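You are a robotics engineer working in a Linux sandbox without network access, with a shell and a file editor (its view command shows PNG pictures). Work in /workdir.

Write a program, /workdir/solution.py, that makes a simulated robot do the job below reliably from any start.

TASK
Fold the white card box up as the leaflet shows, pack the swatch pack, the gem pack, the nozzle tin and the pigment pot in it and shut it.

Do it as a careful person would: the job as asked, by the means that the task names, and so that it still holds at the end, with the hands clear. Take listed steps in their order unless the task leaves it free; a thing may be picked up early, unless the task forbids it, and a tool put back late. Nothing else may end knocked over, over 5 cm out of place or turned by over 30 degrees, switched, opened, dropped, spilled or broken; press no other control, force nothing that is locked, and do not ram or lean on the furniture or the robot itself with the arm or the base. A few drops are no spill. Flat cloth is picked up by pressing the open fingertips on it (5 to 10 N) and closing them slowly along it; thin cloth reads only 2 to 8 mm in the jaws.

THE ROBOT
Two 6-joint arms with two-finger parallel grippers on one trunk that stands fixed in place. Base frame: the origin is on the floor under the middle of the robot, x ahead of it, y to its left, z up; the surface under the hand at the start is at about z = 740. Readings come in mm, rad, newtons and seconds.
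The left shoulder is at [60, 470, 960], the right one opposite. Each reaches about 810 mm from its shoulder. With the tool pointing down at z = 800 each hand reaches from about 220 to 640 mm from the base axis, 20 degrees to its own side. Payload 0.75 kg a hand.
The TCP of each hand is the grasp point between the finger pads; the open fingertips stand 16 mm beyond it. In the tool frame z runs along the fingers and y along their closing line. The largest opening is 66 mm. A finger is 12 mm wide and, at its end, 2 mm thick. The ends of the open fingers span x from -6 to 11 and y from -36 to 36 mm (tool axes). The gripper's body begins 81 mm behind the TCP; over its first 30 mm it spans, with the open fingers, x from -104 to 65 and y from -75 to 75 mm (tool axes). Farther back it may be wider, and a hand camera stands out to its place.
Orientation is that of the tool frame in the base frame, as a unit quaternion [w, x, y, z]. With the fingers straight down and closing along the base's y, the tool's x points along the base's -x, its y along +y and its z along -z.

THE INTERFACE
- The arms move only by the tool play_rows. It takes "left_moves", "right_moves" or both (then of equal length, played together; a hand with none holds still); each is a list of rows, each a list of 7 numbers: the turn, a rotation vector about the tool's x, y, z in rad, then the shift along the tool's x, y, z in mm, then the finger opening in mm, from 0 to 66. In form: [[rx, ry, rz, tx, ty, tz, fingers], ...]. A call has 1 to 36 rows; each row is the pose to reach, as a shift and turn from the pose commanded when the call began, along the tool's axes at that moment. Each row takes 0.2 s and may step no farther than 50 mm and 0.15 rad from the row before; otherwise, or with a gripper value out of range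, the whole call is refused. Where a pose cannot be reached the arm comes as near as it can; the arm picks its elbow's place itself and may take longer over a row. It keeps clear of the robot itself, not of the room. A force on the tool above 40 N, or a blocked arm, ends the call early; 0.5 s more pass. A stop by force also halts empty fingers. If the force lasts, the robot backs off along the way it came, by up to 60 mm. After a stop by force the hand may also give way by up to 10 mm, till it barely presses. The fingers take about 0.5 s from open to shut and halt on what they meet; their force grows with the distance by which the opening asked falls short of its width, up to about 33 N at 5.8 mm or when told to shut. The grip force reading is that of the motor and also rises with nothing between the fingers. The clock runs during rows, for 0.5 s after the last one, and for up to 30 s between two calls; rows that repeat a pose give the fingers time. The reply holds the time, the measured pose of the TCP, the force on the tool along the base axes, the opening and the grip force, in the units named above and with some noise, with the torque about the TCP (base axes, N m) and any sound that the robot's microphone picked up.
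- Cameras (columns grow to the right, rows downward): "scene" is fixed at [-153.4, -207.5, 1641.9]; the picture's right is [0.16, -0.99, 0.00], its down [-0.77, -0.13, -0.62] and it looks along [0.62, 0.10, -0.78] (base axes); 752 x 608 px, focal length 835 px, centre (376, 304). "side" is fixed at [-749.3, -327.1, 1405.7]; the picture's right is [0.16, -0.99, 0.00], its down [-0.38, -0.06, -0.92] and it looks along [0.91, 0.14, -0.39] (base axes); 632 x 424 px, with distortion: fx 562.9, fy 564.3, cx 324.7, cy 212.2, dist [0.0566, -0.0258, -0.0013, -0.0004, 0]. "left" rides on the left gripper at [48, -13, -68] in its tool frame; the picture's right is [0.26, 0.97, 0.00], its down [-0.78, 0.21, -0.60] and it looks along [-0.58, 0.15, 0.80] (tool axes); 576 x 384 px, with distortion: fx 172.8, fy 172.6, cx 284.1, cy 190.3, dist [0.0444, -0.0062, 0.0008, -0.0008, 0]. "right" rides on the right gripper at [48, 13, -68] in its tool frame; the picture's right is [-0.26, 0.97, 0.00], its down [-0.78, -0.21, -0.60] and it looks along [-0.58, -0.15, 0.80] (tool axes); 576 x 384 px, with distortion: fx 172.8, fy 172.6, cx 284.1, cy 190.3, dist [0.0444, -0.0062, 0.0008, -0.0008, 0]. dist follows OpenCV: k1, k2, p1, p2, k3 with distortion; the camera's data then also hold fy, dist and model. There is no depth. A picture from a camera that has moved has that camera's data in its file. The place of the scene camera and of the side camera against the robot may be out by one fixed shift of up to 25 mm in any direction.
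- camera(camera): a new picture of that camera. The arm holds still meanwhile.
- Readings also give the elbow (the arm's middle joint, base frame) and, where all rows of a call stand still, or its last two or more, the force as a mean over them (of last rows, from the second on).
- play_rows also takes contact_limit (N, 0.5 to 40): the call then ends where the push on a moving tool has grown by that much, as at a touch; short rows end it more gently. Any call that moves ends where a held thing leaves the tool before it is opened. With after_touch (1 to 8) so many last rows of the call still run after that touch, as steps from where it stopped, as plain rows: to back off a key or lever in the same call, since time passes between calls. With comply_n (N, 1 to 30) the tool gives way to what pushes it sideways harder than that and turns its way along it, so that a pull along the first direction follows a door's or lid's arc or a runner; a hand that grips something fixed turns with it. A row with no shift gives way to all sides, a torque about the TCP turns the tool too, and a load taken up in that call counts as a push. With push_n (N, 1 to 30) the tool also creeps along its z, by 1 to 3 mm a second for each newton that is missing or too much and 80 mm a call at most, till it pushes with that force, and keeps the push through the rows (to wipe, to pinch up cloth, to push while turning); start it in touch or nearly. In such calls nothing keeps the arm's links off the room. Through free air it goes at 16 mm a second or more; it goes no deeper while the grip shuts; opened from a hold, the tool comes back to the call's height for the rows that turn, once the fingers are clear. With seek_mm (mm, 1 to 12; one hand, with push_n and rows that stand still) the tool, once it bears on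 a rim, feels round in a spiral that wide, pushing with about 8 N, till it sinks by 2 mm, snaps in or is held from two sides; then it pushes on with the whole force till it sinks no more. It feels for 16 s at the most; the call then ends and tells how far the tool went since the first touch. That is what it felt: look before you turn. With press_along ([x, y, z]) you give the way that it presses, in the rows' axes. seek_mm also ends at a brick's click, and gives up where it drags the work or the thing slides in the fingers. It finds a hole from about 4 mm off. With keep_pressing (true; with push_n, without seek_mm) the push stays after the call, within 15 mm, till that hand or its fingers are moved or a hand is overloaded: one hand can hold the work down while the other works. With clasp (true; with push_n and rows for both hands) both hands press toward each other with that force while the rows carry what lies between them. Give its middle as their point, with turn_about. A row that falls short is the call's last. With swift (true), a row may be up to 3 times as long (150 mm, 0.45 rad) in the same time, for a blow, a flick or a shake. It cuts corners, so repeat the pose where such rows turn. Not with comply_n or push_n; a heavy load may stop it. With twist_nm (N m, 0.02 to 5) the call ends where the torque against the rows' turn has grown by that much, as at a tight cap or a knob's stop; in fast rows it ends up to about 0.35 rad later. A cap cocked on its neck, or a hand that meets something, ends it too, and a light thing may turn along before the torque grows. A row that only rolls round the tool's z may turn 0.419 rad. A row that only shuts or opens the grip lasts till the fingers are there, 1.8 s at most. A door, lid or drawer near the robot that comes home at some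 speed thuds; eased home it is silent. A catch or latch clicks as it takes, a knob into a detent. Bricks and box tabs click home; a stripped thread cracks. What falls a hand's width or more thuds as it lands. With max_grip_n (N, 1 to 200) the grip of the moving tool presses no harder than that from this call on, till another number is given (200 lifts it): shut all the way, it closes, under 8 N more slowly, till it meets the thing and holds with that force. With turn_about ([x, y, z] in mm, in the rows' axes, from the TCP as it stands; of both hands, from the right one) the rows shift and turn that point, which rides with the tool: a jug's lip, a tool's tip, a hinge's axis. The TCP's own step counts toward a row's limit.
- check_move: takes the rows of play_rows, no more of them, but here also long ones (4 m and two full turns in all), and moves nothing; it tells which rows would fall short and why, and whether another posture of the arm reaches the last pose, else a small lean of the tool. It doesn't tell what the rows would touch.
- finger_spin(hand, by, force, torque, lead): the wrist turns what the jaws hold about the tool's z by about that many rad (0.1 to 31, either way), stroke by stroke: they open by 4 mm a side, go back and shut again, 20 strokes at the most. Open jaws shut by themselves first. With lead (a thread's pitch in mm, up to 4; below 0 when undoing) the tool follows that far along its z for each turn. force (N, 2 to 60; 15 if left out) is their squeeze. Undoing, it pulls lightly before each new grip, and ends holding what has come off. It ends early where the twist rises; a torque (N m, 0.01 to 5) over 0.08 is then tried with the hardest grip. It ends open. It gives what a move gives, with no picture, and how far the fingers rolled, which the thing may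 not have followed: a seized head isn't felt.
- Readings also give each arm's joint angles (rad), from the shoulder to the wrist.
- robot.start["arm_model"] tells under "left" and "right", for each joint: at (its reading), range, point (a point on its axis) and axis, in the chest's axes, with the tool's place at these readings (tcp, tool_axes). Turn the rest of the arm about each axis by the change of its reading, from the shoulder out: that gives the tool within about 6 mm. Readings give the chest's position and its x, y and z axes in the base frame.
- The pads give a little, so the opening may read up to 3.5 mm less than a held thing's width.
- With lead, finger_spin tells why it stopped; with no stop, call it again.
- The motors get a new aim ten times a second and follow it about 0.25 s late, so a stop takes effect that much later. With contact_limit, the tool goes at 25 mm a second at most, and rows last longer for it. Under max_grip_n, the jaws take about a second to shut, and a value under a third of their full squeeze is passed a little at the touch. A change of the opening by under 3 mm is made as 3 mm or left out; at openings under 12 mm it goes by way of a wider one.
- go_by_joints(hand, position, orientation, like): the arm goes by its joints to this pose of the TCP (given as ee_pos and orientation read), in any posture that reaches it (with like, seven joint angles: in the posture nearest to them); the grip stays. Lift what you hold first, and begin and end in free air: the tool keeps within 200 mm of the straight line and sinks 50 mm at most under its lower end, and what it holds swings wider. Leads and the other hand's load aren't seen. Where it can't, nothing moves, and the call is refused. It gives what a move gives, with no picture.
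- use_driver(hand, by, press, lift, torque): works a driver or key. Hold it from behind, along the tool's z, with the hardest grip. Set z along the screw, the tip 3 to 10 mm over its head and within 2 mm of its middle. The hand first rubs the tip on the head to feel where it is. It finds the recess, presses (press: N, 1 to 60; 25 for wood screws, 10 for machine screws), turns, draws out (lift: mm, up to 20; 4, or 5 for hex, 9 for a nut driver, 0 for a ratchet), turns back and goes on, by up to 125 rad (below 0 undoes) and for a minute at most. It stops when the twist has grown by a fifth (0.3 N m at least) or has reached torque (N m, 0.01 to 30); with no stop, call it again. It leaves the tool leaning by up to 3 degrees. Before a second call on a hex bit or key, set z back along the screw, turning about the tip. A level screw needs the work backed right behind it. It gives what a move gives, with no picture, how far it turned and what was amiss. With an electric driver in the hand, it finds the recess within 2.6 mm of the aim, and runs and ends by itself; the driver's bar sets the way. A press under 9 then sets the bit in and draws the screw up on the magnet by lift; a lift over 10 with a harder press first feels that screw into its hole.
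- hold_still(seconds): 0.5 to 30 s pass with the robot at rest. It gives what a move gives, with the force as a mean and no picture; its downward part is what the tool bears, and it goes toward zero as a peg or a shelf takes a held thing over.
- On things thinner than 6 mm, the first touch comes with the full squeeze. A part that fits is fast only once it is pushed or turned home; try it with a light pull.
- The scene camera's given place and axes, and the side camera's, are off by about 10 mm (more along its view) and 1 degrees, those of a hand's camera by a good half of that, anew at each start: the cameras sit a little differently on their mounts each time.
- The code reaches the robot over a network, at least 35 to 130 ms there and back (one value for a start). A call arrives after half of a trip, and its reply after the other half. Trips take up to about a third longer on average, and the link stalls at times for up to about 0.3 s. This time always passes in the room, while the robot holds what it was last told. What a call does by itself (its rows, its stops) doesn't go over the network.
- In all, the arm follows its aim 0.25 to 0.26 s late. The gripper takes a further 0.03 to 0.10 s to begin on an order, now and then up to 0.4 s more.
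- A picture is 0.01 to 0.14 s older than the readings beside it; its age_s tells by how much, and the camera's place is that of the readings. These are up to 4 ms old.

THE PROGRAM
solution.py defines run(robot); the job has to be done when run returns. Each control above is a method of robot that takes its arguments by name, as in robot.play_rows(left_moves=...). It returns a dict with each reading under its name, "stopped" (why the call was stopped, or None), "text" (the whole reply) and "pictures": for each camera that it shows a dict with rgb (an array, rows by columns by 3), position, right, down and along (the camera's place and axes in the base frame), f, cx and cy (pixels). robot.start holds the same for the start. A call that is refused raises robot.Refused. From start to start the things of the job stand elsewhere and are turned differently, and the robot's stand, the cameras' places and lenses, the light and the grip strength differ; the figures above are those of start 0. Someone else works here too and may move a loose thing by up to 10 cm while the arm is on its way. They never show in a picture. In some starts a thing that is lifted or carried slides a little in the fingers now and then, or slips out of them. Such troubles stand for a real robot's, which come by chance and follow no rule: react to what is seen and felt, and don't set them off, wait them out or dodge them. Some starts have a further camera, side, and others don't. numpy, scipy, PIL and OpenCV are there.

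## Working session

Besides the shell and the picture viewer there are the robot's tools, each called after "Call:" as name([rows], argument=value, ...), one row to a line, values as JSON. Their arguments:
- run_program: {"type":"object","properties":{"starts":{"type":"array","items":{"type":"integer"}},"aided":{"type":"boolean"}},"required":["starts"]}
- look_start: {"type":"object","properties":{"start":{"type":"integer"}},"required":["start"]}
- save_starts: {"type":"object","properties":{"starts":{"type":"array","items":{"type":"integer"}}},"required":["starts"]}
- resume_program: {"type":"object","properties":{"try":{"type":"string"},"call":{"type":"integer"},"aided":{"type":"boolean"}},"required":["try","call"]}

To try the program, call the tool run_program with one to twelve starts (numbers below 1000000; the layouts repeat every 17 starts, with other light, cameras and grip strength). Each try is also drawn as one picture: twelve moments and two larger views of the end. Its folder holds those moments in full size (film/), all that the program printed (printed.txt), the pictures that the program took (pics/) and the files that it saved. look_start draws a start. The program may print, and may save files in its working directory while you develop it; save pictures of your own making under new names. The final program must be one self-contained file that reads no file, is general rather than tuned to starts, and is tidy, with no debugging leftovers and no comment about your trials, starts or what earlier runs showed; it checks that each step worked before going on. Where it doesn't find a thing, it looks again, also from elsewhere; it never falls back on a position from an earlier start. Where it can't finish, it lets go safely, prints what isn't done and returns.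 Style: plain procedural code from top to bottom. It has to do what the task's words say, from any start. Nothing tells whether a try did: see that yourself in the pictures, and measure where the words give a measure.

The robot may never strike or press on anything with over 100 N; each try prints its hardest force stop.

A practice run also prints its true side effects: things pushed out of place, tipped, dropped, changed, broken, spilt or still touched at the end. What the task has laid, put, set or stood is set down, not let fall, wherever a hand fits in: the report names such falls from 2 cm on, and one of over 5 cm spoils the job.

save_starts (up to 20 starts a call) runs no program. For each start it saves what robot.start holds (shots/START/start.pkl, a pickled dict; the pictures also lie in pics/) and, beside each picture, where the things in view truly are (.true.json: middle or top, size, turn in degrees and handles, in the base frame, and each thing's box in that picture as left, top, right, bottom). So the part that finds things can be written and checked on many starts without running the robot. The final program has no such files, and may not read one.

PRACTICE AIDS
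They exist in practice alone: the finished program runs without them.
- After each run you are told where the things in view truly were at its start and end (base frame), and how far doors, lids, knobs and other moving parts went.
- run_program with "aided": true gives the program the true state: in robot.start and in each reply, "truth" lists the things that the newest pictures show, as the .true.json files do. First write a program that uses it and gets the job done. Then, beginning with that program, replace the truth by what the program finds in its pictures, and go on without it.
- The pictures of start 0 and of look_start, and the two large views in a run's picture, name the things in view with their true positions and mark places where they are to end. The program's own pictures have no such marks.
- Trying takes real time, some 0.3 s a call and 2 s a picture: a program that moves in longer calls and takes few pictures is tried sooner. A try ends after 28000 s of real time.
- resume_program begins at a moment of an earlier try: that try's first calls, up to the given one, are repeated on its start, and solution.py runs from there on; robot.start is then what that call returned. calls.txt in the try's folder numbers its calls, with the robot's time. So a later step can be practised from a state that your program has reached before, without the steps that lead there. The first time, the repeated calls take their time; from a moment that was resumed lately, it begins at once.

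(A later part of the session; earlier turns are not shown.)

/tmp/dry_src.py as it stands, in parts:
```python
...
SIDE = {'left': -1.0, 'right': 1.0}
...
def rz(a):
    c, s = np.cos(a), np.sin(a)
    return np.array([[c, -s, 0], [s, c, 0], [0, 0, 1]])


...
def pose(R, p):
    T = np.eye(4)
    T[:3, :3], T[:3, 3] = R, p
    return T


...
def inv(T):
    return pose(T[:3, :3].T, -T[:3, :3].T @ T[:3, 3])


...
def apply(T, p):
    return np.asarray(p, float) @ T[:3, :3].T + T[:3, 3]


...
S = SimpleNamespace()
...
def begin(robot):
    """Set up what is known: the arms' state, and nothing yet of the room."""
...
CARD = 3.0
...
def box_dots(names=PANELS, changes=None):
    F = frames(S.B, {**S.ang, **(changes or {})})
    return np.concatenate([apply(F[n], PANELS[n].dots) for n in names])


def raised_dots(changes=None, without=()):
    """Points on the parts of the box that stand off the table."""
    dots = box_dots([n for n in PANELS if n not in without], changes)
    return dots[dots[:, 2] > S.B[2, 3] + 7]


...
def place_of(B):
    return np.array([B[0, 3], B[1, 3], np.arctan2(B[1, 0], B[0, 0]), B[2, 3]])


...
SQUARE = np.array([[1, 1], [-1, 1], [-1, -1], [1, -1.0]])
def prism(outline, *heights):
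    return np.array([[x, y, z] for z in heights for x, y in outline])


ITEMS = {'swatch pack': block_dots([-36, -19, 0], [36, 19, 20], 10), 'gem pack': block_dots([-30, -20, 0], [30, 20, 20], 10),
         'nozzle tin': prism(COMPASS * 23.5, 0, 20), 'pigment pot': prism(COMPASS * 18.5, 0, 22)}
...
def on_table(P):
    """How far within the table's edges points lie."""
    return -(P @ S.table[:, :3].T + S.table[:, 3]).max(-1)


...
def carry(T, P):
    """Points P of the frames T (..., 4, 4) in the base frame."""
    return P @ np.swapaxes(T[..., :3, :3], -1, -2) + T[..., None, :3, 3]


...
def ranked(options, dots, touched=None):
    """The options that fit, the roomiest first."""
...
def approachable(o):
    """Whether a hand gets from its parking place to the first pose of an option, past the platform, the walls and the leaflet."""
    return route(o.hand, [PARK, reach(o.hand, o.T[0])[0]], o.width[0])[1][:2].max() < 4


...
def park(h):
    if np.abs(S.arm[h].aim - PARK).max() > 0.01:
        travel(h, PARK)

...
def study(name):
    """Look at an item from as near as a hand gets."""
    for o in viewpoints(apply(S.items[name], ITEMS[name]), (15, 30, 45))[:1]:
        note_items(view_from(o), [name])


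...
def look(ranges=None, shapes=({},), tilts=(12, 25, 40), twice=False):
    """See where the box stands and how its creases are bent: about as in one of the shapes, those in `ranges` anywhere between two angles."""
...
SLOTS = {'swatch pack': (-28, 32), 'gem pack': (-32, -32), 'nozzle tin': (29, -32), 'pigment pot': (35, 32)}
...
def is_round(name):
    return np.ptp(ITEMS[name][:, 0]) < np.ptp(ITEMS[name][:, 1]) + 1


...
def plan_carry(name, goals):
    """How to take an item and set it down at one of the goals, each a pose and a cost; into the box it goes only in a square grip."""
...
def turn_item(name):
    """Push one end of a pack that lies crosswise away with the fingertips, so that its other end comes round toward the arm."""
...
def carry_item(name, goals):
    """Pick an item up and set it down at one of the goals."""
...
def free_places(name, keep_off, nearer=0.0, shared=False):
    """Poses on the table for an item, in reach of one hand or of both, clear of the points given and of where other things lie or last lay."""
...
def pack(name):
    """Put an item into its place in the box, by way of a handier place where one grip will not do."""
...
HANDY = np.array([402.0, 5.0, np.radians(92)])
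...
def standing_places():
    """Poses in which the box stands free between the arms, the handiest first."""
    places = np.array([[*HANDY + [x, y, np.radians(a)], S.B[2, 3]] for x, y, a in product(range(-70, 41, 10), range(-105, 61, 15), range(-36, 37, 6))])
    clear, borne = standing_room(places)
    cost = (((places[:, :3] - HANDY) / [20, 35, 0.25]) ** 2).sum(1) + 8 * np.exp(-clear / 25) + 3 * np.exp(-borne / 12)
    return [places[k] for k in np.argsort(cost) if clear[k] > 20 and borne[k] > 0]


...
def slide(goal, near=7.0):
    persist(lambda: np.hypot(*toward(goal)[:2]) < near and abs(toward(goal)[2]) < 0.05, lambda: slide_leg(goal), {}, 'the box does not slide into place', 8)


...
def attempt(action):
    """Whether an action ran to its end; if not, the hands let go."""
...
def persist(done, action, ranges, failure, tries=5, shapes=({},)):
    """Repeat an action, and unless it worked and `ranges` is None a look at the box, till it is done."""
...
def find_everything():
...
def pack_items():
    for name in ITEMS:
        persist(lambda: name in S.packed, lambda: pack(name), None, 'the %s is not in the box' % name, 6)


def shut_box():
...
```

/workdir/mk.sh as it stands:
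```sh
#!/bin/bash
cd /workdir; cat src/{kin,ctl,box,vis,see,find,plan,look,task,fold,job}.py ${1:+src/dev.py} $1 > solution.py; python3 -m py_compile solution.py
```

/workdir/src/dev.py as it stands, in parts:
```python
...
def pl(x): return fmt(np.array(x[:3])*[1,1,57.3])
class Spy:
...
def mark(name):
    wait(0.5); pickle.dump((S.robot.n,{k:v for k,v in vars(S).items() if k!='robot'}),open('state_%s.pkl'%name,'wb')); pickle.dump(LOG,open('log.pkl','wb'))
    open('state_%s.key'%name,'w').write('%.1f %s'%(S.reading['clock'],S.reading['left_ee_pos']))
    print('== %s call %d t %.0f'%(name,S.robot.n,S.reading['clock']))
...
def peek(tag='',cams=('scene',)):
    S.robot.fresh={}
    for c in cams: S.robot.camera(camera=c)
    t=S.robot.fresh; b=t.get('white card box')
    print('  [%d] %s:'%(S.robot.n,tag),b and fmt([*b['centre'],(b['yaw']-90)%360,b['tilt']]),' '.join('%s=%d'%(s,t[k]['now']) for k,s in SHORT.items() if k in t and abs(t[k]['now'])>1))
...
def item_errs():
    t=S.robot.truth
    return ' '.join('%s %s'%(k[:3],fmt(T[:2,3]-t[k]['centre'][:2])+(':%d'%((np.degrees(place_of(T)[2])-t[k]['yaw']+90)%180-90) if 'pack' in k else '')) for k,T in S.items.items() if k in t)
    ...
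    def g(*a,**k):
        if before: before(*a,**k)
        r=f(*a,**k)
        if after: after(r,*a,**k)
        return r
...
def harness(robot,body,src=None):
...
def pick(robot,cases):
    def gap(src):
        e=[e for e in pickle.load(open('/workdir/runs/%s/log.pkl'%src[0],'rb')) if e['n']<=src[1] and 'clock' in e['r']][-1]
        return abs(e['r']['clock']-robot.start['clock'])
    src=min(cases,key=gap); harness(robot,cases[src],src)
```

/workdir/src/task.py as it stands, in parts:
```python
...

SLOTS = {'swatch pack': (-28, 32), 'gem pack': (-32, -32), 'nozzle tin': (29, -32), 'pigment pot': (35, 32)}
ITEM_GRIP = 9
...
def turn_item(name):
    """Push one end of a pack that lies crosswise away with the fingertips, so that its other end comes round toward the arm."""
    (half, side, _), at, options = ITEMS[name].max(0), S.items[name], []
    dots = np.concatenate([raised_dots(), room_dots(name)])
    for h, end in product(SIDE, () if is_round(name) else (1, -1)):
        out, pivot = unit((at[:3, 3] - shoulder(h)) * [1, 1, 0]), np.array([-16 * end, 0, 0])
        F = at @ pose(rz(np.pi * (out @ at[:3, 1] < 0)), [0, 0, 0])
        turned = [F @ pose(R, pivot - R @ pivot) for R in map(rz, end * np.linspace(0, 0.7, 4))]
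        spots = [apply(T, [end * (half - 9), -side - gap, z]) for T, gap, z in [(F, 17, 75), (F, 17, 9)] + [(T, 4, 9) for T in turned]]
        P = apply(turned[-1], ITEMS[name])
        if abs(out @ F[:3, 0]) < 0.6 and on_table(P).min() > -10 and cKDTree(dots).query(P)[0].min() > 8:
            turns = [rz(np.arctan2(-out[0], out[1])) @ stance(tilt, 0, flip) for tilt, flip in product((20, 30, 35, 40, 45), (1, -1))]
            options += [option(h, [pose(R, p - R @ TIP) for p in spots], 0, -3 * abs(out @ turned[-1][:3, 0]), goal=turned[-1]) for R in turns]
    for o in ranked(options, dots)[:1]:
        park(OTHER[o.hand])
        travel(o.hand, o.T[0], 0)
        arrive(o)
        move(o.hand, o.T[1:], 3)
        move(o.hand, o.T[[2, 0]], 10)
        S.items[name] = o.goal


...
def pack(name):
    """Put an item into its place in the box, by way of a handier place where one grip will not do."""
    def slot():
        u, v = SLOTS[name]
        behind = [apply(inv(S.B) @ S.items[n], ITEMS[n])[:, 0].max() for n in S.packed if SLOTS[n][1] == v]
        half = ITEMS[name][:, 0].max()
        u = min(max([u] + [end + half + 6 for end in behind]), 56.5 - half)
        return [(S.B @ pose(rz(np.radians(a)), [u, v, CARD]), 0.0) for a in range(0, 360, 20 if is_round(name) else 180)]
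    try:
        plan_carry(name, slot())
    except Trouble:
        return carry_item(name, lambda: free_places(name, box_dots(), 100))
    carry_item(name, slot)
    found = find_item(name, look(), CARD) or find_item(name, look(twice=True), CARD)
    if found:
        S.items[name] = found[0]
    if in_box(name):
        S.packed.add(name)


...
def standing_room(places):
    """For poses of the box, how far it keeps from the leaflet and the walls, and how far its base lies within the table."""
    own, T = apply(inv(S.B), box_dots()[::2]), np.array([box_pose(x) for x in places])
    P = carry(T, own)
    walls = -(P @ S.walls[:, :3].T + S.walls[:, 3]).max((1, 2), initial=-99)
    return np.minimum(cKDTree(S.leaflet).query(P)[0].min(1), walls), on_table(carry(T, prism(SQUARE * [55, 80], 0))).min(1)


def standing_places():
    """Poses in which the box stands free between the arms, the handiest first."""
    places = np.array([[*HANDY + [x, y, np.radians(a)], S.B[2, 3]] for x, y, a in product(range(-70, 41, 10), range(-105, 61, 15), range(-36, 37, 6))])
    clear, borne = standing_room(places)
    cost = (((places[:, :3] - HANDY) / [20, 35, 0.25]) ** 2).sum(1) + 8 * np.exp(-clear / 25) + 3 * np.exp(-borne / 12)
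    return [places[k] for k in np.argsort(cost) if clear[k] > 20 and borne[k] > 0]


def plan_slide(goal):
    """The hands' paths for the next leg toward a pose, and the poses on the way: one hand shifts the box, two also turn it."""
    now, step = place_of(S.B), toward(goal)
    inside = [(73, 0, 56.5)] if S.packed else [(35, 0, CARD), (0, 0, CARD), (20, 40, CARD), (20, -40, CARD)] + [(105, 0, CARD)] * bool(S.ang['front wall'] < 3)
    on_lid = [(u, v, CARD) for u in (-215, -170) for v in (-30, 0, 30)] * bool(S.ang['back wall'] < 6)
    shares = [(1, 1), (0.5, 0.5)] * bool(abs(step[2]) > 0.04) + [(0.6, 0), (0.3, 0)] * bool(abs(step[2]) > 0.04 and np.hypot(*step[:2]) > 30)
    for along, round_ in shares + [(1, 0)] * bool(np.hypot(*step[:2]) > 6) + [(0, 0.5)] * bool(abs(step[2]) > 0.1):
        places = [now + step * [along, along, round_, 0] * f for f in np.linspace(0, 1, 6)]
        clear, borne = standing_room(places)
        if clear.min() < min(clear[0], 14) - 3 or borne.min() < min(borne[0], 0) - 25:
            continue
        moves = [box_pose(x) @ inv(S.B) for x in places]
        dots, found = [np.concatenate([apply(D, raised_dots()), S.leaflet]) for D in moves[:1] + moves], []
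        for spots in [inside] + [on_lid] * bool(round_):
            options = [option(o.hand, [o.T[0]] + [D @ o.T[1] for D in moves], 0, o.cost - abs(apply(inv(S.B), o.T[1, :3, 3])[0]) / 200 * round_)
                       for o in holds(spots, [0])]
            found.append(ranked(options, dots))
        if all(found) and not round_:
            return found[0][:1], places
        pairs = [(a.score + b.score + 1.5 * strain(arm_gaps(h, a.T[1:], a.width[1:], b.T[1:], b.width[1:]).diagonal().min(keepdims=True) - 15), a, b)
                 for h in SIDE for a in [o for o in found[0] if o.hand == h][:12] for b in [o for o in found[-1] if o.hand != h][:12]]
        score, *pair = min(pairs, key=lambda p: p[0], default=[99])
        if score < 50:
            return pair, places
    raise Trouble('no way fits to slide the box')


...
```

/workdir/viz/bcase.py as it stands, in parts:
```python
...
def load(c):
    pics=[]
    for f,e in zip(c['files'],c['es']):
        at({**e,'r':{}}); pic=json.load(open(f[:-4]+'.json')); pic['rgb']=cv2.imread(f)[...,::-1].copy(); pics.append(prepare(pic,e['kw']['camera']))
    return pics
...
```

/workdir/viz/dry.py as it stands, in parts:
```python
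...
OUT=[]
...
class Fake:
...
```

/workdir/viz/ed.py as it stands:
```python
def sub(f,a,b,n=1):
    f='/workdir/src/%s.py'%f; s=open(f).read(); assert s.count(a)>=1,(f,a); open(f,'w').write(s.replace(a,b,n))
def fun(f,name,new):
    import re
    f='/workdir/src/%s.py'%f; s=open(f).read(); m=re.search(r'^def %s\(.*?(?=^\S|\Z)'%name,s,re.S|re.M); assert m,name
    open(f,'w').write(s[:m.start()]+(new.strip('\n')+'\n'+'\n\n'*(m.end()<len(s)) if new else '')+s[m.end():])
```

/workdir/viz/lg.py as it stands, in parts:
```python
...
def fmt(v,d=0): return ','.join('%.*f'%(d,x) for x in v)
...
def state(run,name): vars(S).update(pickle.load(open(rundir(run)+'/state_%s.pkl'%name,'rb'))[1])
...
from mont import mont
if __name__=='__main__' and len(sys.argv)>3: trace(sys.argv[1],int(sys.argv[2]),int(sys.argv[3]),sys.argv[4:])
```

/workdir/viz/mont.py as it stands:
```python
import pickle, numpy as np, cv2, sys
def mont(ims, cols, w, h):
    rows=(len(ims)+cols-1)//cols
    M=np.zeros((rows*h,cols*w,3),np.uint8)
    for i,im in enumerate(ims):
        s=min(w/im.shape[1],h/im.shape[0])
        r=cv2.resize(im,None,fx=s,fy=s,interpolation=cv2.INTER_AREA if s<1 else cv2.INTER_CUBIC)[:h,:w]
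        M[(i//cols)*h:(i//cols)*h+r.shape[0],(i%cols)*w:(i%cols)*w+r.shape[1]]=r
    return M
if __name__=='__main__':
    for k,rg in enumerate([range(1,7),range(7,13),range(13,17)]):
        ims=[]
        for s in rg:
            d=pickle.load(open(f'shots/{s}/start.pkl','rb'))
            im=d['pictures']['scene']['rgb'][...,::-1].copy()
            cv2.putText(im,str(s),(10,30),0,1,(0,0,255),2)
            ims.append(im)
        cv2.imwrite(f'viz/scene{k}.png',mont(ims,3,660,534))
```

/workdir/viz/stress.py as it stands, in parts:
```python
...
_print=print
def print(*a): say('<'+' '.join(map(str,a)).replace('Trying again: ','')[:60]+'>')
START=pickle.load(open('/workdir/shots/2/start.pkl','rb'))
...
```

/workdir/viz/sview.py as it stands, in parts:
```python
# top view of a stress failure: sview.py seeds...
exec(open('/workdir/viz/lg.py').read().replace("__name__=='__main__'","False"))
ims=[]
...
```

View /tmp/sv.png

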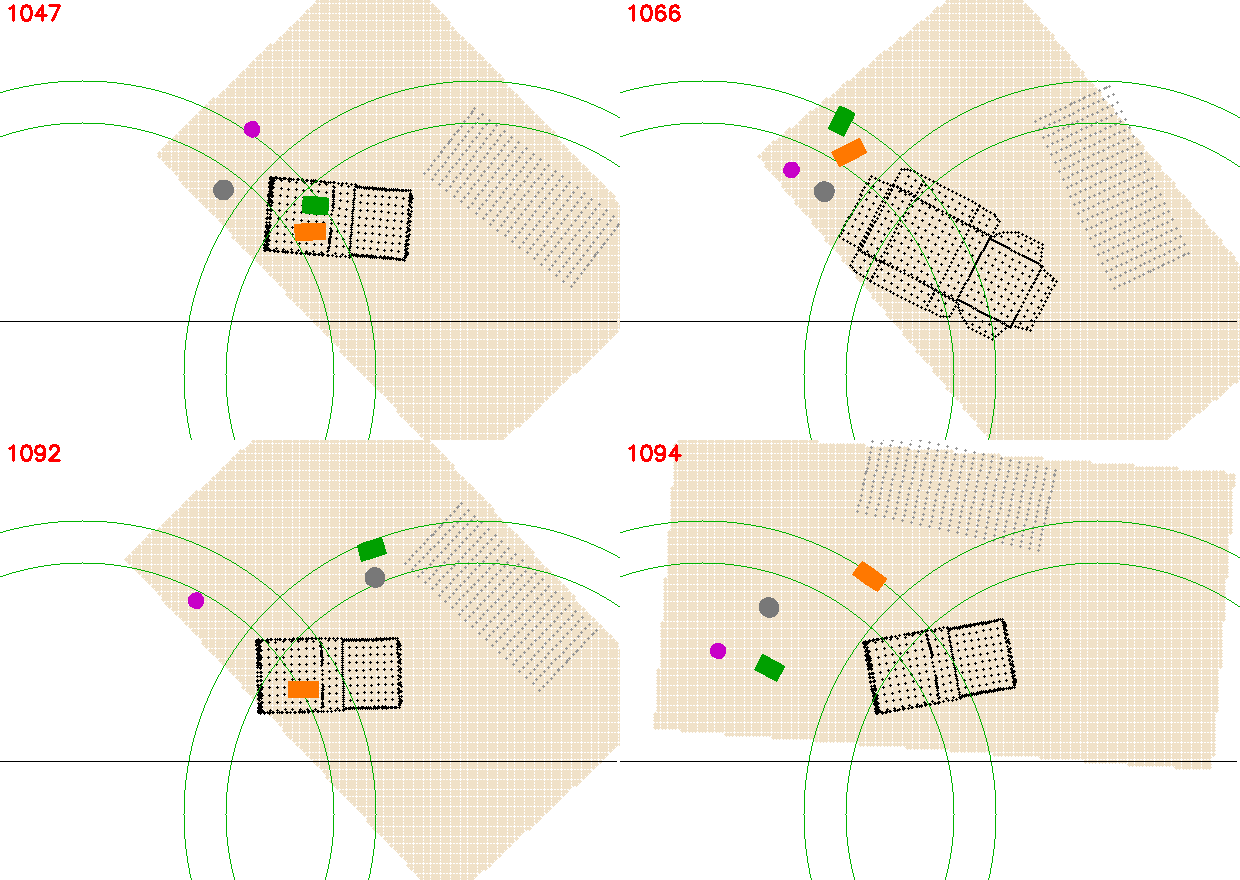

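```bash
cd /workdir && cat > /tmp/s47.py <<'EOF'
exec(open('/workdir/viz/lg.py').read().replace("__name__=='__main__'","False"))
state('stress','1047'); name='nozzle tin'; print(place_of(S.B)*[1,1,57.3,1],{n:fmt(place_of(inv(S.B)@S.items[n])[:3]*[1,1,57.3]) for n in S.packed},{k:round(v) for k,v in S.ang.items()})
_best=best
def best(options,dots,what,check=bool):
    r=ranked(options,dots); print(len(options),len(r))
    for o in sorted(options,key=lambda o:o.score)[:4]: print('   ',o.hand,o.grasp.tilt,o.width,o.margins,round(o.score,1),approachable(o),approachable(o.grasp))
    return _best(options,dots,what,check)
def slot(du=0,dv=0):
    u, v = SLOTS[name]
    behind = [apply(inv(S.B) @ S.items[n], ITEMS[n])[:, 0].max() for n in S.packed if SLOTS[n][1] == v]
    half = ITEMS[name][:, 0].max()
    u = min(max([u] + [end + half + 6 for end in behind]), 56.5 - half); print(u,v)
    return [(S.B @ pose(rz(np.radians(a)), [u+du, v+dv, CARD]), 0.0) for a in range(0, 360, 20 if is_round(name) else 180)]
for d in ((0,0),(0,8),(-3,0)):
    try: plan_carry(name,slot(*d)); print('ok')
    except Trouble as t: print(t)
EOF
python3 /tmp/s47.py
```

```text
[436.9 -46.5  85.2 740. ] {'swatch pack': '-29,34,-173', 'gem pack': '-36,-29,-180'} {'base': 0, 'front wall': 90, 'wall top': 86, 'inner wall': 93, 'back wall': 22, 'lid': 0, 'lid flap': 61, 'right side': 89, 'right front ear': 89, 'right back ear': 85, 'right lid wing': 93, 'left side': 89, 'left front ear': 89, 'left back ear': 85, 'left lid wing': 93}
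29 -32
270 0
    left 20 [58. 58.] [ 4.5 55.  99.  -1.9] 53.1 True True
    left 20 [58. 58.] [ 4.5 55.  99.  -1.9] 53.1 True True
    left 30 [58. 58.] [22.2 32.  99.  -9.9] 60.8 True True
    left 30 [58. 58.] [22.2 32.  99.  -9.9] 60.8 True True
no posture fits to carry the nozzle tin
29 -32
270 1
    left 20 [58. 58.] [ 5.9 46.1 99.   5. ] 1.8 True True
    left 20 [58. 58.] [10.5 55.  99.  -1.9] 52.8 True True
    left 20 [58. 58.] [10.5 55.  99.  -1.9] 52.8 True True
    left 30 [58. 58.] [28.4 32.  99.  -9.9] 60.7 True True
ok
29 -32
270 2
    left 20 [58. 58.] [ 2.5 55.  99.   2.8] 2.1 True True
    left 20 [58. 58.] [ 2.5 55.  99.   2.8] 2.1 True True
    left 30 [58. 58.] [20.3 32.  99.  -5.7] 56.6 True True
    left 30 [58. 58.] [20.3 32.  99.  -5.7] 56.6 True True
ok
```

```bash
cd /workdir && cat > /tmp/e.py <<'EOF'
exec(open('/workdir/viz/ed.py').read())
sub('task','''    """Put an item into its place in the box, by way of a handier place where one grip will not do."""''','''    """Put an item into its place in the box; where one grip will not do, first bring it and, if need be, the box to a handier place."""''')
sub('task','''    try:
        plan_carry(name, slot())
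    except Trouble:
        return carry_item(name, lambda: free_places(name, box_dots(), 100))
    carry_item(name, slot)
''','''
    def direct():
        try:
            return plan_carry(name, slot())
        except Trouble:
            return None
    if not direct():
        carry_item(name, lambda: free_places(name, box_dots(), 100))
        for place in standing_places()[:not direct()]:
            slide(place)
        return
    carry_item(name, slot)
''')
sub('task','''        for place in standing_places()[:not direct()]:
            slide(place)
''','''        for place in [] if direct() else standing_places()[:1]:
            slide(place)
''')
EOF
python3 /tmp/e.py; cat > /tmp/s47.py <<'EOF'
import sys
sys.argv=['x']
exec(open('/workdir/viz/stress.py').read())
begin(Fake(START)); vars(S).update(pickle.load(open('/workdir/runs/stress/state_1047.pkl','rb'))[1]); TRUE=dict(S.items); RNG=np.random.default_rng(0); NOISE=[(0,0)]; NOW=[None]
pack_items(); shut_box(); _print(OUT)
EOF
python3 /tmp/s47.py; (nohup python3 viz/stress.py $(seq 1221 1340) > /tmp/se.txt 2>&1 &); sleep 500; cat /tmp/sd.txt /tmp/se.txt | wc -l; cat /tmp/sd.txt /tmp/se.txt | grep -v "^ok" | sed 's/\(study <[^>]*> \)\{2,\}/\1.. /g' | cut -c1-400
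```

```text
42
FAIL S1228 L4 298,-193,84 cpu 31: |1 |2 swa>596,182 gem>644,254 noz>284,-682 pig>644,-250 slide>412,-40,98[10s] |3 slide>422,-40,86 |4 |5 |6 |7 swa>box gem>572,158 slide>412,-40,86 <no way fits to slide the box>x7 FAIL the box does not slide into placeTraceback (most recent call last):
  File "/tmp/s47.py", line 5, in <module>
    pack_items(); shut_box(); _print(OUT)
    ~~~~~~~~~~^^
  File "/tmp/dry_src.py", line 2065, in pack_items
    persist(lambda: name in S.packed, lambda: pack(name), None, 'the %s is not in the box' % name, 6)
    ~~~~~~~^^^^^^^^^^^^^^^^^^^^^^^^^^^^^^^^^^^^^^^^^^^^^^^^^^^^^^^^^^^^^^^^^^^^^^^^^^^^^^^^^^^^^^^^^^
  File "/tmp/dry_src.py", line 1562, in persist
    if not attempt(action) or ranges is not None:
           ~~~~~~~^^^^^^^^
  File "/tmp/dry_src.py", line 1548, in attempt
    action()
    ~~~~~~^^
  File "/tmp/dry_src.py", line 2065, in <lambda>
    persist(lambda: name in S.packed, lambda: pack(name), None, 'the %s is not in the box' % name, 6)
                                              ~~~~^^^^^^
  File "/tmp/dry_src.py", line 1426, in pack
    slide(place)
    ~~~~~^^^^^^^
  File "/tmp/dry_src.py", line 1514, in slide
    persist(lambda: np.hypot(*toward(goal)[:2]) < near and abs(toward(goal)[2]) < 0.05, lambda: slide_leg(goal), {}, 'the box does not slide into place', 8)
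    ~~~~~~~^^^^^^^^^^^^^^^^^^^^^^^^^^^^^^^^^^^^^^^^^^^^^^^^^^^^^^^^^^^^^^^^^^^^^^^^^^^^^^^^^^^^^^^^^^^^^^^^^^^^^^^^^^^^^^^^^^^^^^^^^^^^^^^^^^^^^^^^^^^^^^^^^
  File "/tmp/dry_src.py", line 1565, in persist
    raise Stuck(failure)
Stuck: the box does not slide into place
```

```bash
cd /workdir && cat > /tmp/e.py <<'EOF'
exec(open('/workdir/viz/ed.py').read())
fun('task','toward','''
def lid_flat():
    """Whether a second hand can press on the lid, without which the box can be shifted but not turned."""
    return bool(S.ang['back wall'] < 6)


def toward(goal):
    step = np.r_[goal[:3], S.B[2, 3]] - place_of(S.B)
    step[2] = ((step[2] + np.pi) % (2 * np.pi) - np.pi) * lid_flat()
    return step
''')
sub('task',"""    places = np.array([[*HANDY + [x, y, np.radians(a)], S.B[2, 3]] for x, y, a in product(range(-70, 41, 10), range(-105, 61, 15), range(-36, 37, 6))])
""","""    turns = np.radians(range(-36, 37, 6)) if lid_flat() else [place_of(S.B)[2] - HANDY[2]]
    places = np.array([[*HANDY + step, S.B[2, 3]] for step in product(range(-70, 41, 10), range(-105, 61, 15), turns)])
""")
sub('task',"""    on_lid = [(u, v, CARD) for u in (-215, -170) for v in (-30, 0, 30)] * bool(S.ang['back wall'] < 6)
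""","""    on_lid = [(u, v, CARD) for u in (-215, -170) for v in (-30, 0, 30)]
""")
EOF
python3 /tmp/e.py; sed -i 's/^pack_items(); shut_box(); _print(OUT)/try: pack_items(); shut_box()\nexcept Stuck as e: _print(e)\n_print(OUT)/' /tmp/s47.py; python3 /tmp/s47.py; python3 viz/stress.py 1228 | cut -c1-500
```

```text
['noz>500,134', 'slide>412,-25,85', 'noz>box', 'pig>476,134', 'pig>box']
FAIL S1228 L4 298,-193,84 cpu 43: |1 |2 swa>596,182 gem>644,254 noz>284,-682 pig>644,-250 slide>412,-40,98[10s] |3 slide>422,-40,86 |4 |5 |6 |7 swa>box gem>572,158 slide>422,-40,86 gem>548,134x5 FAIL the gem pack is not in the box
```

```bash
cd /workdir; while pgrep -f viz/stress.py >/dev/null; do sleep 10; done; cat /tmp/sd.txt /tmp/se.txt | wc -l; cat /tmp/sd.txt /tmp/se.txt | grep -v "^ok" | sed 's/\(study <[^>]*> \)\{2,\}/\1.. /g' | cut -c1-400
```

```text
Still running in the background as job /tmp/bash_jobs.1000/f8ae9dd02304 (pid 25233).
```

```bash
cat /tmp/sd.txt /tmp/se.txt | wc -l; cat /tmp/sd.txt /tmp/se.txt | grep -v "^ok" | sed 's/\(study <[^>]*> \)\{2,\}/\1.. /g' | cut -c1-400
```

```text
175
FAIL S1143 L4 312,-194,59 cpu 23: |1 |2 swa>620,182 pig>380,-514 slide>422,-40,98 |3 slide>412,-55,86 |4 |5 |6 |7 swa>box gem>596,110 gem>548,110x5 FAIL the gem pack is not in the box
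FAIL S1228 L4 298,-193,84 cpu 31: |1 |2 swa>596,182 gem>644,254 noz>284,-682 pig>644,-250 slide>412,-40,98[10s] |3 slide>422,-40,86 |4 |5 |6 |7 swa>box gem>572,158 slide>412,-40,86 <no way fits to slide the box>x7 FAIL the box does not slide into place
```

```bash
cd /workdir && cat /tmp/sd.txt /tmp/se.txt | wc -l; cat /tmp/sd.txt /tmp/se.txt | grep -v "^ok" | cut -c1-60; cat > /tmp/e.py <<'EOF'
exec(open('/workdir/viz/ed.py').read())
sub('task',"""    return np.minimum(cKDTree(S.leaflet).query(P)[0].min(1), walls), on_table(carry(T, prism(SQUARE * [55, 80], 0))).min(1)""",
"""    base = prism(SQUARE * ([55, 80] if lid_flat() else [55, 45]), 0)
    return np.minimum(cKDTree(S.leaflet).query(P)[0].min(1), walls), on_table(carry(T, base)).min(1)""")
sub('task','and how far its base lies within the table.','and how far the part of its base that bears a hand lies within the table.')
EOF
python3 /tmp/e.py; python3 viz/stress.py 1228 1143 | cut -c1-500; grep -n "def standing_room" -A8 src/task.py
```

```text
237
FAIL S1143 L4 312,-194,59 cpu 23: |1 |2 swa>620,182 pig>380,
FAIL S1228 L4 298,-193,84 cpu 31: |1 |2 swa>596,182 gem>644,
FAIL S1313 L4 318,-203,83 cpu 34: |1 |2 swa>572,182 gem>356,
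ok S1228 L4 298,-193,84 cpu 33: |1 |2 swa>596,182 gem>644,254 noz>284,-682 pig>644,-250 slide>412,-40,98[10s] |3 slide>422,-40,86 |4 |5 |6 |7 swa>box gem>572,158 slide>412,-25,86 gem>box noz>box pig>box |8
ok S1143 L4 312,-194,59 cpu 26: |1 |2 swa>620,182 pig>380,-514 slide>422,-40,98 |3 slide>412,-55,86 |4 |5 |6 |7 swa>box gem>596,110 slide>412,-25,87 gem>box noz>572,134 noz>box pig>box |8
246:def standing_room(places):
247-    """For poses of the box, how far it keeps from the leaflet and the walls, and how far the part of its base that bears a hand lies within the table."""
248-    own, T = apply(inv(S.B), box_dots()[::2]), np.array([box_pose(x) for x in places])
249-    P = carry(T, own)
250-    walls = -(P @ S.walls[:, :3].T + S.walls[:, 3]).max((1, 2), initial=-99)
251-    base = prism(SQUARE * ([55, 80] if lid_flat() else [55, 45]), 0)
252-    return np.minimum(cKDTree(S.leaflet).query(P)[0].min(1), walls), on_table(carry(T, base)).min(1)
253-
254-
```

```bash
cd /workdir && grep S1313 /tmp/se.txt | cut -c1-400; (python3 viz/dry.py $(seq 0 16) > /tmp/d_new.txt 2>&1 &) ; python3 viz/stress.py 1313 $(seq 1415 17 1640) 2>&1 | sed 's/\(study <[^>]*> \)\{2,\}/\1.. /g' | cut -c1-300; sleep 30;  diff <(sed 's/cpu [0-9]*//; s/\[[0-9]*s\]//g' /tmp/d_old.txt) <(sed 's/cpu [0-9]*//; s/\[[0-9]*s\]//g' /tmp/d_new.txt) | cut -c1-400; wc -l /tmp/d_new.txt
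```

```text
FAIL S1313 L4 318,-203,83 cpu 34: |1 |2 swa>572,182 gem>356,-34 gem>284,-682 noz>620,254 pig>644,-250 slide>412,-40,98[9s] |3 slide>412,-40,86x2 slide>412,-40,85 swa>596,158 |4 |5 |6 |7 swa>box gem>box noz>524,134 slide>412,-40,82 <no way fits to slide the box>x7 FAIL the box does not slide into place
ok S1313 L4 318,-203,83 cpu 32: |1 |2 swa>572,182 gem>356,-34 gem>284,-682 noz>620,254 pig>644,-250 slide>412,-40,98[9s] |3 slide>412,-40,86x2 slide>412,-40,85 swa>596,158 |4 |5 |6 |7 swa>box gem>box noz>524,134 slide>412,-25,82 noz>box pig>box |8
ok S1415 L4 311,-184,68 cpu 29: |1 |2 gem>596,206 noz>284,-682 slide>412,-25,98 |3 slide>402,-40,92 |4 |5 |6 |7 swa>524,134 swa>box gem>548,158 slide>412,-10,89 gem>box noz>box pig>548,158 pig>box |8
ok S1432 L4 333,-226,88 cpu 28: |1 |2 noz>308,-658 slide>422,-55,98 |3 slide>422,-55,92 |4 |5 |6 |7 swa>548,134 swa>box gem>548,134 slide>412,-40,91 gem>548,134 gem>box noz>box pig>box |8
ok S1449 L4 317,-145,71 cpu 31: |1 |2 swa>572,206 noz>620,-202 pig>668,326 slide>402,-10,92 |3 slide>402,-10,98 noz>356,-418 |4 |5 |6 |7 swa>box gem>box noz>box pig>box |8
ok S1466 L4 308,-153,74 cpu 28: |1 |2 swa>572,254 gem>644,326 noz>380,-514 slide>412,-10,92 |3 slide>402,-25,86 |4 |5 |6 |7 swa>box gem>box noz>box pig>476,158 pig>box |8
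ok S1483 L4 287,-191,67 cpu 36: |1 |2 gem>524,-322 noz>572,182 pig>404,-466 slide>362,-100,67 gem>284,-682 slide>412,-40,92 |3 swa>356,-802 slide>412,-25,104 slide>412,-25,105 |4 |5 |6 slide>412,-40,92 |7 swa>box gem>box noz>box pig>box |8
ok S1500 L4 298,-223,82 cpu 28: |1 |2 swa>284,-706 gem>644,-202 pig>572,206 slide>412,-25,98 |3 slide>412,-40,92 |4 |5 |6 |7 swa>box gem>box noz>500,134 noz>box pig>box |8
ok S1517 L4 282,-156,62 cpu 32: |1 |2 swa>644,206 slide>360,-77,62 gem>284,-682 noz>644,278 pig>404,-442 slide>412,-25,92[9s] |3 |4 |5 |6 |7 swa>box gem>box noz>box pig>box |8
ok S1534 L4 302,-157,62 cpu 31: |1 |2 gem>572,206 noz>644,278 pig>620,-202 slide>402,-10,92 |3 swa>644,158 slide>402,-10,98x2 |4 |5 |6 |7 swa>box gem>box noz>box pig>box |8
ok S1551 L4 323,-229,86 cpu 29: |1 |2 swa>596,182 gem>284,-706 pig>644,230 slide>422,-40,98 |3 slide>412,-55,92 |4 |5 |6 |7 swa>box gem>box noz>548,134 noz>box <no posture fits to carry the pigment pot> pig>548,134 pig>box |8
ok S1568 L4 314,-214,68 cpu 25: |1 |2 swa>620,230 pig>668,302 slide>412,-25,98 |3 slide>412,-40,92 slide>412,-40,94 slide>412,-40,92 |4 |5 |6 |7 swa>box gem>box noz>box pig>box |8
ok S1585 L4 309,-204,84 cpu 30: |1 |2 swa>572,230 gem>644,302 noz>308,-658 slide>412,-25,98 |3 slide>412,-40,92 slide>412,-40,86 |4 |5 |6 |7 swa>box gem>box noz>box pig>500,134 pig>box |8
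ok S1602 L4 314,-213,90 cpu 30: |1 |2 swa>596,230 gem>668,302 noz>308,-658 slide>422,-40,98 |3 slide>412,-40,92 |4 |5 |6 |7 swa>box gem>548,158 slide>412,-25,91 slide>412,-25,92 gem>box noz>box pig>524,158 pig>box |8
ok S1619 L4 321,-208,76 cpu 26: |1 |2 swa>428,-10 swa>308,-730 pig>596,182 slide>412,-55,98 |3 |4 |5 slide>412,-55,104 |6 |7 swa>box gem>box noz>524,110 noz>box pig>box |8
ok S1636 L4 313,-205,63 cpu 30: |1 |2 gem>572,206 noz>308,-706 slide>412,-25,98 |3 slide>402,-40,92 |4 |5 |6 |7 swa>500,134 swa>box gem>box noz>box pig>524,158 pig>box |8
17 /tmp/d_new.txt
```

```bash
cd /workdir; cat > src/expB.py <<'EOF'
def show(tag,name):
    for h in SIDE: park(h)
    S.robot.fresh={}; S.robot.camera(camera='scene'); t=S.robot.fresh.get(name)
    print('  *',S.robot.n,tag,name,'est',fmt(place_of(S.items[name])*[1,1,57.3,1]),'true',t and fmt([*t['centre'],t['yaw'],t.get('tilt',0)]))
def body():
    find_everything(); mark('1')
    for name in ('gem pack','swatch pack'):
        show('before',name); study(name); show('studied',name)
        T=S.items[name]; turn_item(name)
        if S.items[name] is not T: show('turned',name)
    for name in ITEMS:
        for tag,goals in (('shared',lambda: free_places(name,np.r_[raised_dots(),S.leaflet],shared=True)),('right',lambda: [g for g in free_places(name,box_dots()) if g[0][1,3]<-200])):
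            attempt(lambda: carry_item(name,goals)); show(tag,name)
    look()
def run(robot): harness(robot,body)
EOF
./mk.sh src/expB.py
```

```text
(no output)
```

Call:
run_program(starts=[174,10], aided=true)

```text
start 174: the program ran to its end; ended at 403 s after 210 calls; force stops 0; side effects: none; picture: runs/107_start174/film.png
truly, at the start (base frame, mm): white card box middle [304.0, -179.0, 741.0], turned 167.0 degrees; swatch pack middle [544.0, -46.0, 750.0], turned -107.0 degrees; white card box inside top [304.0, -181.0, 743.0], turned 167.0 degrees; gem pack middle [692.0, 161.0, 750.0], turned -146.0 degrees; nozzle tin middle [382.0, 65.0, 750.0], turned -130.0 degrees; pigment pot middle [536.0, 91.0, 751.0], turned 39.0 degrees; white card box inner wall middle [341.0, -21.0, 741.0], turned to -0.0 degrees (shut 90.0, open 0.0); white card box wall top middle [334.0, -49.0, 741.0], turned to -0.0 degrees (shut 90.0, open 0.0); white card box front wall middle [327.0, -79.0, 741.0], turned to -0.0 degrees (shut 90.0, open 0.0); white card box left side middle [414.0, -204.0, 741.0], turned to -0.0 degrees (shut 90.0, open 0.0); white card box left front ear middle [437.0, -105.0, 741.0], turned to -0.0 degrees (shut 90.0, open 0.0); white card box left back ear middle [391.0, -304.0, 741.0], turned to 0.0 degrees (shut 90.0, open 0.0); white card box back wall middle [281.0, -280.0, 741.0], turned to -0.0 degrees (shut 90.0, open 0.0); white card box right front ear middle [217.0, -54.0, 741.0], turned to -0.0 degrees (shut 90.0, open 0.0); white card box right side middle [194.0, -154.0, 741.0], turned to 0.0 degrees (shut 90.0, open 0.0); white card box left lid wing middle [358.0, -401.0, 741.0], turned to 0.0 degrees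 (shut 90.0, open 0.0)
truly, at the end (base frame, mm): white card box middle [304.0, -180.0, 742.0], turned 167.0 degrees; swatch pack middle [523.0, -250.0, 750.0], turned 25.0 degrees; white card box inside top [303.0, -181.0, 743.0], turned 167.0 degrees; gem pack middle [309.0, -703.0, 750.0], turned 136.0 degrees; nozzle tin middle [599.0, -202.0, 750.0], turned -104.0 degrees; pigment pot middle [479.0, -348.0, 751.0], turned -165.0 degrees; white card box back wall middle [280.0, -280.0, 741.0], turned to 0.0 degrees (shut 90.0, open 0.0); white card box lid middle [258.0, -376.0, 741.0], turned to 0.0 degrees (shut 90.0, open 0.0); white card box right back ear middle [170.0, -254.0, 742.0], turned to 0.0 degrees (shut 90.0, open 0.0); white card box right lid wing middle [158.0, -356.0, 742.0], turned to 0.0 degrees (shut 90.0, open 0.0); white card box left lid wing middle [357.0, -402.0, 742.0], turned to 0.0 degrees (shut 90.0, open 0.0); white card box left back ear middle [391.0, -305.0, 742.0], turned to 0.0 degrees (shut 90.0, open 0.0); white card box lid flap middle [237.0, -467.0, 741.0], turned to 0.0 degrees (shut 90.0, open 0.0); white card box right side middle [193.0, -154.0, 742.0], turned to 0.0 degrees (shut 90.0, open 0.0); white card box left side middle [414.0, -205.0, 742.0], turned to 0.0 degrees (shut 90.0, open 0.0); white card box front wall middle [327.0, -79.0, 742.0], turned to -0.0 degrees (shut 90.0, open 0.0)
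truly, parts that move: white card box inner wall turns from 90 (shut) to 0 (open) degrees: -0 at the start, -0 to -0 on the way, 0 at the end; white card box wall top turns from 90 (shut) to 0 (open) degrees: -0 at the start, -0 to -0 on the way, -0 at the end; white card box front wall turns from 90 (shut) to 0 (open) degrees: -0 at the start, -0 to -0 on the way, -0 at the end; white card box left side turns from 90 (shut) to 0 (open) degrees: -0 at the start, -0 to -0 on the way, 0 at the end; white card box left front ear turns from 90 (shut) to 0 (open) degrees: -0 at the start, -0 to -0 on the way, 0 at the end; white card box left back ear turns from 90 (shut) to 0 (open) degrees: 0 at the start, 0 to 0 on the way, 0 at the end; white card box back wall turns from 90 (shut) to 0 (open) degrees: -0 at the start, -0 to -0 on the way, 0 at the end; white card box right front ear turns from 90 (shut) to 0 (open) degrees: -0 at the start, -0 to -0 on the way, 0 at the end
9,-348,751,-165,0
    look[210] n1 304,-184,77 err 0,-4,-0

start 10: the program ran to its end; ended at 418 s after 198 calls; force stops 0; side effects: none; picture: runs/107_start10/film.png
truly, at the start (base frame, mm): white card box middle [293.0, -180.0, 741.0], turned 111.0 degrees; swatch pack middle [448.0, 64.0, 750.0], turned -82.0 degrees; white card box inside top [291.0, -181.0, 743.0], turned 111.0 degrees; gem pack middle [567.0, 3.0, 750.0], turned 135.0 degrees; nozzle tin middle [646.0, -244.0, 750.0], turned -113.0 degrees; pigment pot middle [484.0, -5.0, 751.0], turned -135.0 degrees; white card box right front ear middle [347.0, -38.0, 741.0], turned to -0.0 degrees (shut 90.0, open 0.0); white card box right side middle [251.0, -75.0, 741.0], turned to -0.0 degrees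 (shut 90.0, open 0.0); white card box wall top middle [417.0, -132.0, 741.0], turned to -0.0 degrees (shut 90.0, open 0.0); white card box inner wall middle [444.0, -121.0, 741.0], turned to -0.0 degrees (shut 90.0, open 0.0); white card box front wall middle [389.0, -143.0, 741.0], turned to -0.0 degrees (shut 90.0, open 0.0); white card box left side middle [334.0, -286.0, 741.0], turned to -0.0 degrees (shut 90.0, open 0.0); white card box right back ear middle [156.0, -112.0, 741.0], turned to 0.0 degrees (shut 90.0, open 0.0); white card box left front ear middle [429.0, -248.0, 741.0], turned to -0.0 degrees (shut 90.0, open 0.0); white card box left back ear middle [238.0, -323.0, 741.0], turned to 0.0 degrees (shut 90.0, open 0.0); white card box back wall middle [196.0, -218.0, 741.0], turned to -0.0 degrees (shut 90.0, open 0.0)
truly, at the end (base frame, mm): white card box middle [297.0, -179.0, 742.0], turned 110.0 degrees; swatch pack middle [349.0, -419.0, 750.0], turned -80.0 degrees; white card box inside top [296.0, -180.0, 743.0], turned 110.0 degrees; gem pack middle [565.0, -230.0, 750.0], turned -64.0 degrees; nozzle tin middle [639.0, -274.0, 750.0], turned -140.0 degrees; pigment pot middle [274.0, -803.0, 751.0], turned -62.0 degrees; white card box back wall middle [200.0, -215.0, 742.0], turned to -0.0 degrees (shut 90.0, open 0.0); white card box left side middle [337.0, -285.0, 742.0], turned to 0.0 degrees (shut 90.0, open 0.0); white card box right side middle [258.0, -73.0, 742.0], turned to -0.0 degrees (shut 90.0, open 0.0); white card box left back ear middle [240.0, -320.0, 742.0], turned to 0.0 degrees (shut 90.0, open 0.0); white card box right back ear middle [162.0, -108.0, 742.0], turned to 0.0 degrees (shut 90.0, open 0.0);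 white card box front wall middle [394.0, -143.0, 742.0], turned to 0.0 degrees (shut 90.0, open 0.0); white card box lid middle [109.0, -249.0, 742.0], turned to 0.0 degrees (shut 90.0, open 0.0); white card box wall top middle [422.0, -133.0, 742.0], turned to 0.0 degrees (shut 90.0, open 0.0); white card box left front ear middle [433.0, -250.0, 742.0], turned to 0.0 degrees (shut 90.0, open 0.0); white card box right front ear middle [355.0, -37.0, 742.0], turned to -0.0 degrees (shut 90.0, open 0.0)
truly, parts that move: white card box right front ear turns from 90 (shut) to 0 (open) degrees: -0 at the start, -0.1 to -0 on the way, -0 at the end; white card box right side turns from 90 (shut) to 0 (open) degrees: -0 at the start, -0.1 to -0 on the way, -0 at the end; white card box wall top turns from 90 (shut) to 0 (open) degrees: -0 at the start, -0 to -0 on the way, 0 at the end; white card box inner wall turns from 90 (shut) to 0 (open) degrees: -0 at the start, -0 to -0 on the way, 0 at the end; white card box front wall turns from 90 (shut) to 0 (open) degrees: -0 at the start, -0 to -0 on the way, 0 at the end; white card box left side turns from 90 (shut) to 0 (open) degrees: -0 at the start, -0 to -0 on the way, 0 at the end; white card box right back ear turns from 90 (shut) to 0 (open) degrees: 0 at the start, 0 to 0 on the way, 0 at the end; white card box left front ear turns from 90 (shut) to 0 (open) degrees: -0 at the start, -0 to -0 on the way, 0 at the end
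274,-803,751,-62,0
    look[198] n1 306,-178,20 err 9,1,-0
```

```bash
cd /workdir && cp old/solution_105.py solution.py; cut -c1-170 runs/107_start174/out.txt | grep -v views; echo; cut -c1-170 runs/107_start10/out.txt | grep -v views
```

```text
  [2] overview 
    items swa -2,-1:0 gem -1,-5:1 noz -2,-1 pig -1,-4 | leaflet 504,-422,740 walls 3
== 1 call 31 t 69
  * 33 before gem pack est 691,156,35,740 true 692,161,750,-146,0
  * 37 studied gem pack est 693,158,35,740 true 692,161,750,-146,0
  * 44 turned gem pack est 695,147,175,740 true 700,145,750,-169,0
  * 45 before swatch pack est 542,-47,73,740 true 544,-46,750,-107,0
  * 49 studied swatch pack est 542,-47,73,740 true 544,-46,750,-107,0
  * 58 turned swatch pack est 553,-46,-67,740 true 563,-48,750,-84,0
  [58] carry_item swatch pack
    hover r ['-1,-3:0'] to 332,-34,740
  * 79 shared swatch pack est 332,-34,-32,740 true 332,-30,753,-40,0
  [79] carry_item swatch pack
    hover r ['-0,-1:0'] to 524,-250,740
  * 96 right swatch pack est 524,-250,25,740 true 523,-250,750,25,0
  [96] carry_item gem pack
    hover l ['-1,-4:0'] to 356,-34,740
  * 116 shared gem pack est 356,-34,-150,740 true 366,-31,753,-171,0
  [116] carry_item gem pack
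    hover r ['0,-1:0'] to 308,-706,740
  * 137 right gem pack est 308,-706,136,740 true 309,-703,750,136,0
  [137] carry_item nozzle tin
    hover l ['-0,-2'] to 356,-10,740
  * 153 shared nozzle tin est 356,-10,147,740 true 355,-6,753,-28,0
  [153] carry_item nozzle tin
    hover r ['-1,-2'] to 596,-202,740
  * 173 right nozzle tin est 596,-202,72,740 true 599,-202,750,-104,0
  [173] carry_item pigment pot
    hover l ['-0,-3'] to 356,-10,740
  * 192 shared pigment pot est 356,-10,12,740 true 355,-10,754,9,0
  [192] carry_item pigment pot
    hover r ['0,-2'] to 476,-346,740
  * 208 right pigment pot est 476,-346,-163,740 true 479,-348,751,-165,0
    look[210] n1 304,-184,77 err 0,-4,-0 

  [2] overview 
    items swa 7,-0:0 gem 8,-3:1 noz 2,1 pig 8,1 | leaflet 415,-486,740 walls 3
== 1 call 31 t 97
  * 33 before gem pack est 575,0,136,740 true 567,3,750,135,0
  * 37 studied gem pack est 574,1,134,740 true 567,3,750,135,0
  * 43 turned gem pack est 578,11,-5,740 true 578,18,750,159,0
  * 44 before swatch pack est 455,64,98,740 true 448,64,750,-82,0
  * 48 studied swatch pack est 455,62,97,740 true 448,64,750,-82,0
  [48] carry_item swatch pack
    hover l ['7,-2:0'] to 356,-10,740
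  * 65 shared swatch pack est 356,-10,57,740 true 352,-10,753,-121,4
  [65] carry_item swatch pack
    hover r ['7,-1:0'] to 356,-418,740
  * 83 right swatch pack est 356,-418,100,740 true 349,-419,750,-80,0
  [83] carry_item gem pack
    hover l ['6,-2:-1'] to 356,-10,740
  * 99 shared gem pack est 356,-10,-33,740 true 354,-9,752,148,5
  [99] carry_item gem pack
    hover r ['7,-2:0'] to 572,-226,740
  * 117 right gem pack est 572,-226,115,740 true 565,-230,750,-64,0
  [117] carry_item nozzle tin
    hover r ['6,1'] to 356,-10,740
  * 136 shared nozzle tin est 356,-10,-168,740 true 349,-6,752,-11,6
  [136] carry_item nozzle tin
    hover r ['6,-0'] to 644,-274,740
  * 156 right nozzle tin est 644,-274,64,740 true 639,-274,750,-140,0
  [156] carry_item pigment pot
    hover r ['6,-0'] to 356,-10,740
  * 175 shared pigment pot est 356,-10,32,740 true 347,-7,753,-107,8
  [175] carry_item pigment pot
    hover r ['6,-1'] to 284,-802,740
  * 196 right pigment pot est 284,-802,79,740 true 274,-803,751,-62,0
    look[198] n1 306,-178,20 err 9,1,-0 
```

```bash
cd /workdir && cat > /tmp/e.py <<'EOF'
exec(open('/workdir/viz/ed.py').read())
sub('task',"np.array([-16 * end, 0, 0])","np.array([-45 * end, 0, 0])")
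sub('task',"end * np.linspace(0, 0.7, 4)","end * np.linspace(0, 0.45, 4)")
EOF
python3 /tmp/e.py; python3 viz/stress.py 1020 1092 1094 1000 | cut -c1-330; grep "^==" runs/091_start123/out.txt; cat > src/expB.py <<'EOF'
def body():
    persist(lambda: 'swatch pack' in S.packed, lambda: pack('swatch pack'), None, 'x', 6); peek('packed one')
    place=standing_places()[0]; print('goal',pl(place)); slide(place); peek('slid')
    pack_items(); peek('packed')
    slide(place_of(S.B)+[6,-14,0,0]); peek('slid'); slide(place); peek('slid back'); print(item_errs())
    shut_box()
    for h in SIDE: park(h)
    peek('end')
def run(robot): pick(robot,{('091_start123',int([l for l in open('/workdir/runs/091_start123/out.txt') if l.startswith('== 6')][0].split()[3])):body})
EOF
./mk.sh src/expB.py
```

```text
FAIL S1020 L0 396,-194,34 cpu 36: |1 |2 swa>572,230 noz>620,302 pig>284,-682 slide>402,-10,92 |3 slide>402,-10,98 |4 |5 |6 |7 swa>box study TURN study <no posture fits to carry the gem pack> study TURN study <no posture fits to carry the gem pack> studyx2 <no posture fits to carry the gem pack> studyx2 <no posture fits to carry 
ok S1092 L4 314,-184,64 cpu 29: |1 |2 swa>620,254 noz>620,-226 slide>412,-25,92 |3 |4 |5 |6 |7 swa>box study TURN gem>404,-394 gem>box noz>box pig>box |8
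ok S1094 L6 377,-201,100 cpu 27: |1 |2 noz>548,302 slide>402,5,92 |3 slide>402,5,98 |4 |5 |6 |7 study TURN swa>356,182 swa>box gem>box noz>box pig>box |8
ok S1000 L14 337,-111,69 cpu 34: |1 |2 gem>332,-658 noz>548,254 slide>402,5,86 |3 slide>402,5,80 |4 |5 |6 |7 study <no posture fits to carry the swatch pack>x2 study TURN swa>476,158 swa>box gem>box noz>box pig>box |8
== 1 call 31 t 80
== 2 call 151 t 340
== 3 call 278 t 574
== 4 call 363 t 776
== 5 call 492 t 1017
== 6 call 665 t 1326
== 7 call 763 t 1512
== 8 call 826 t 1649
```

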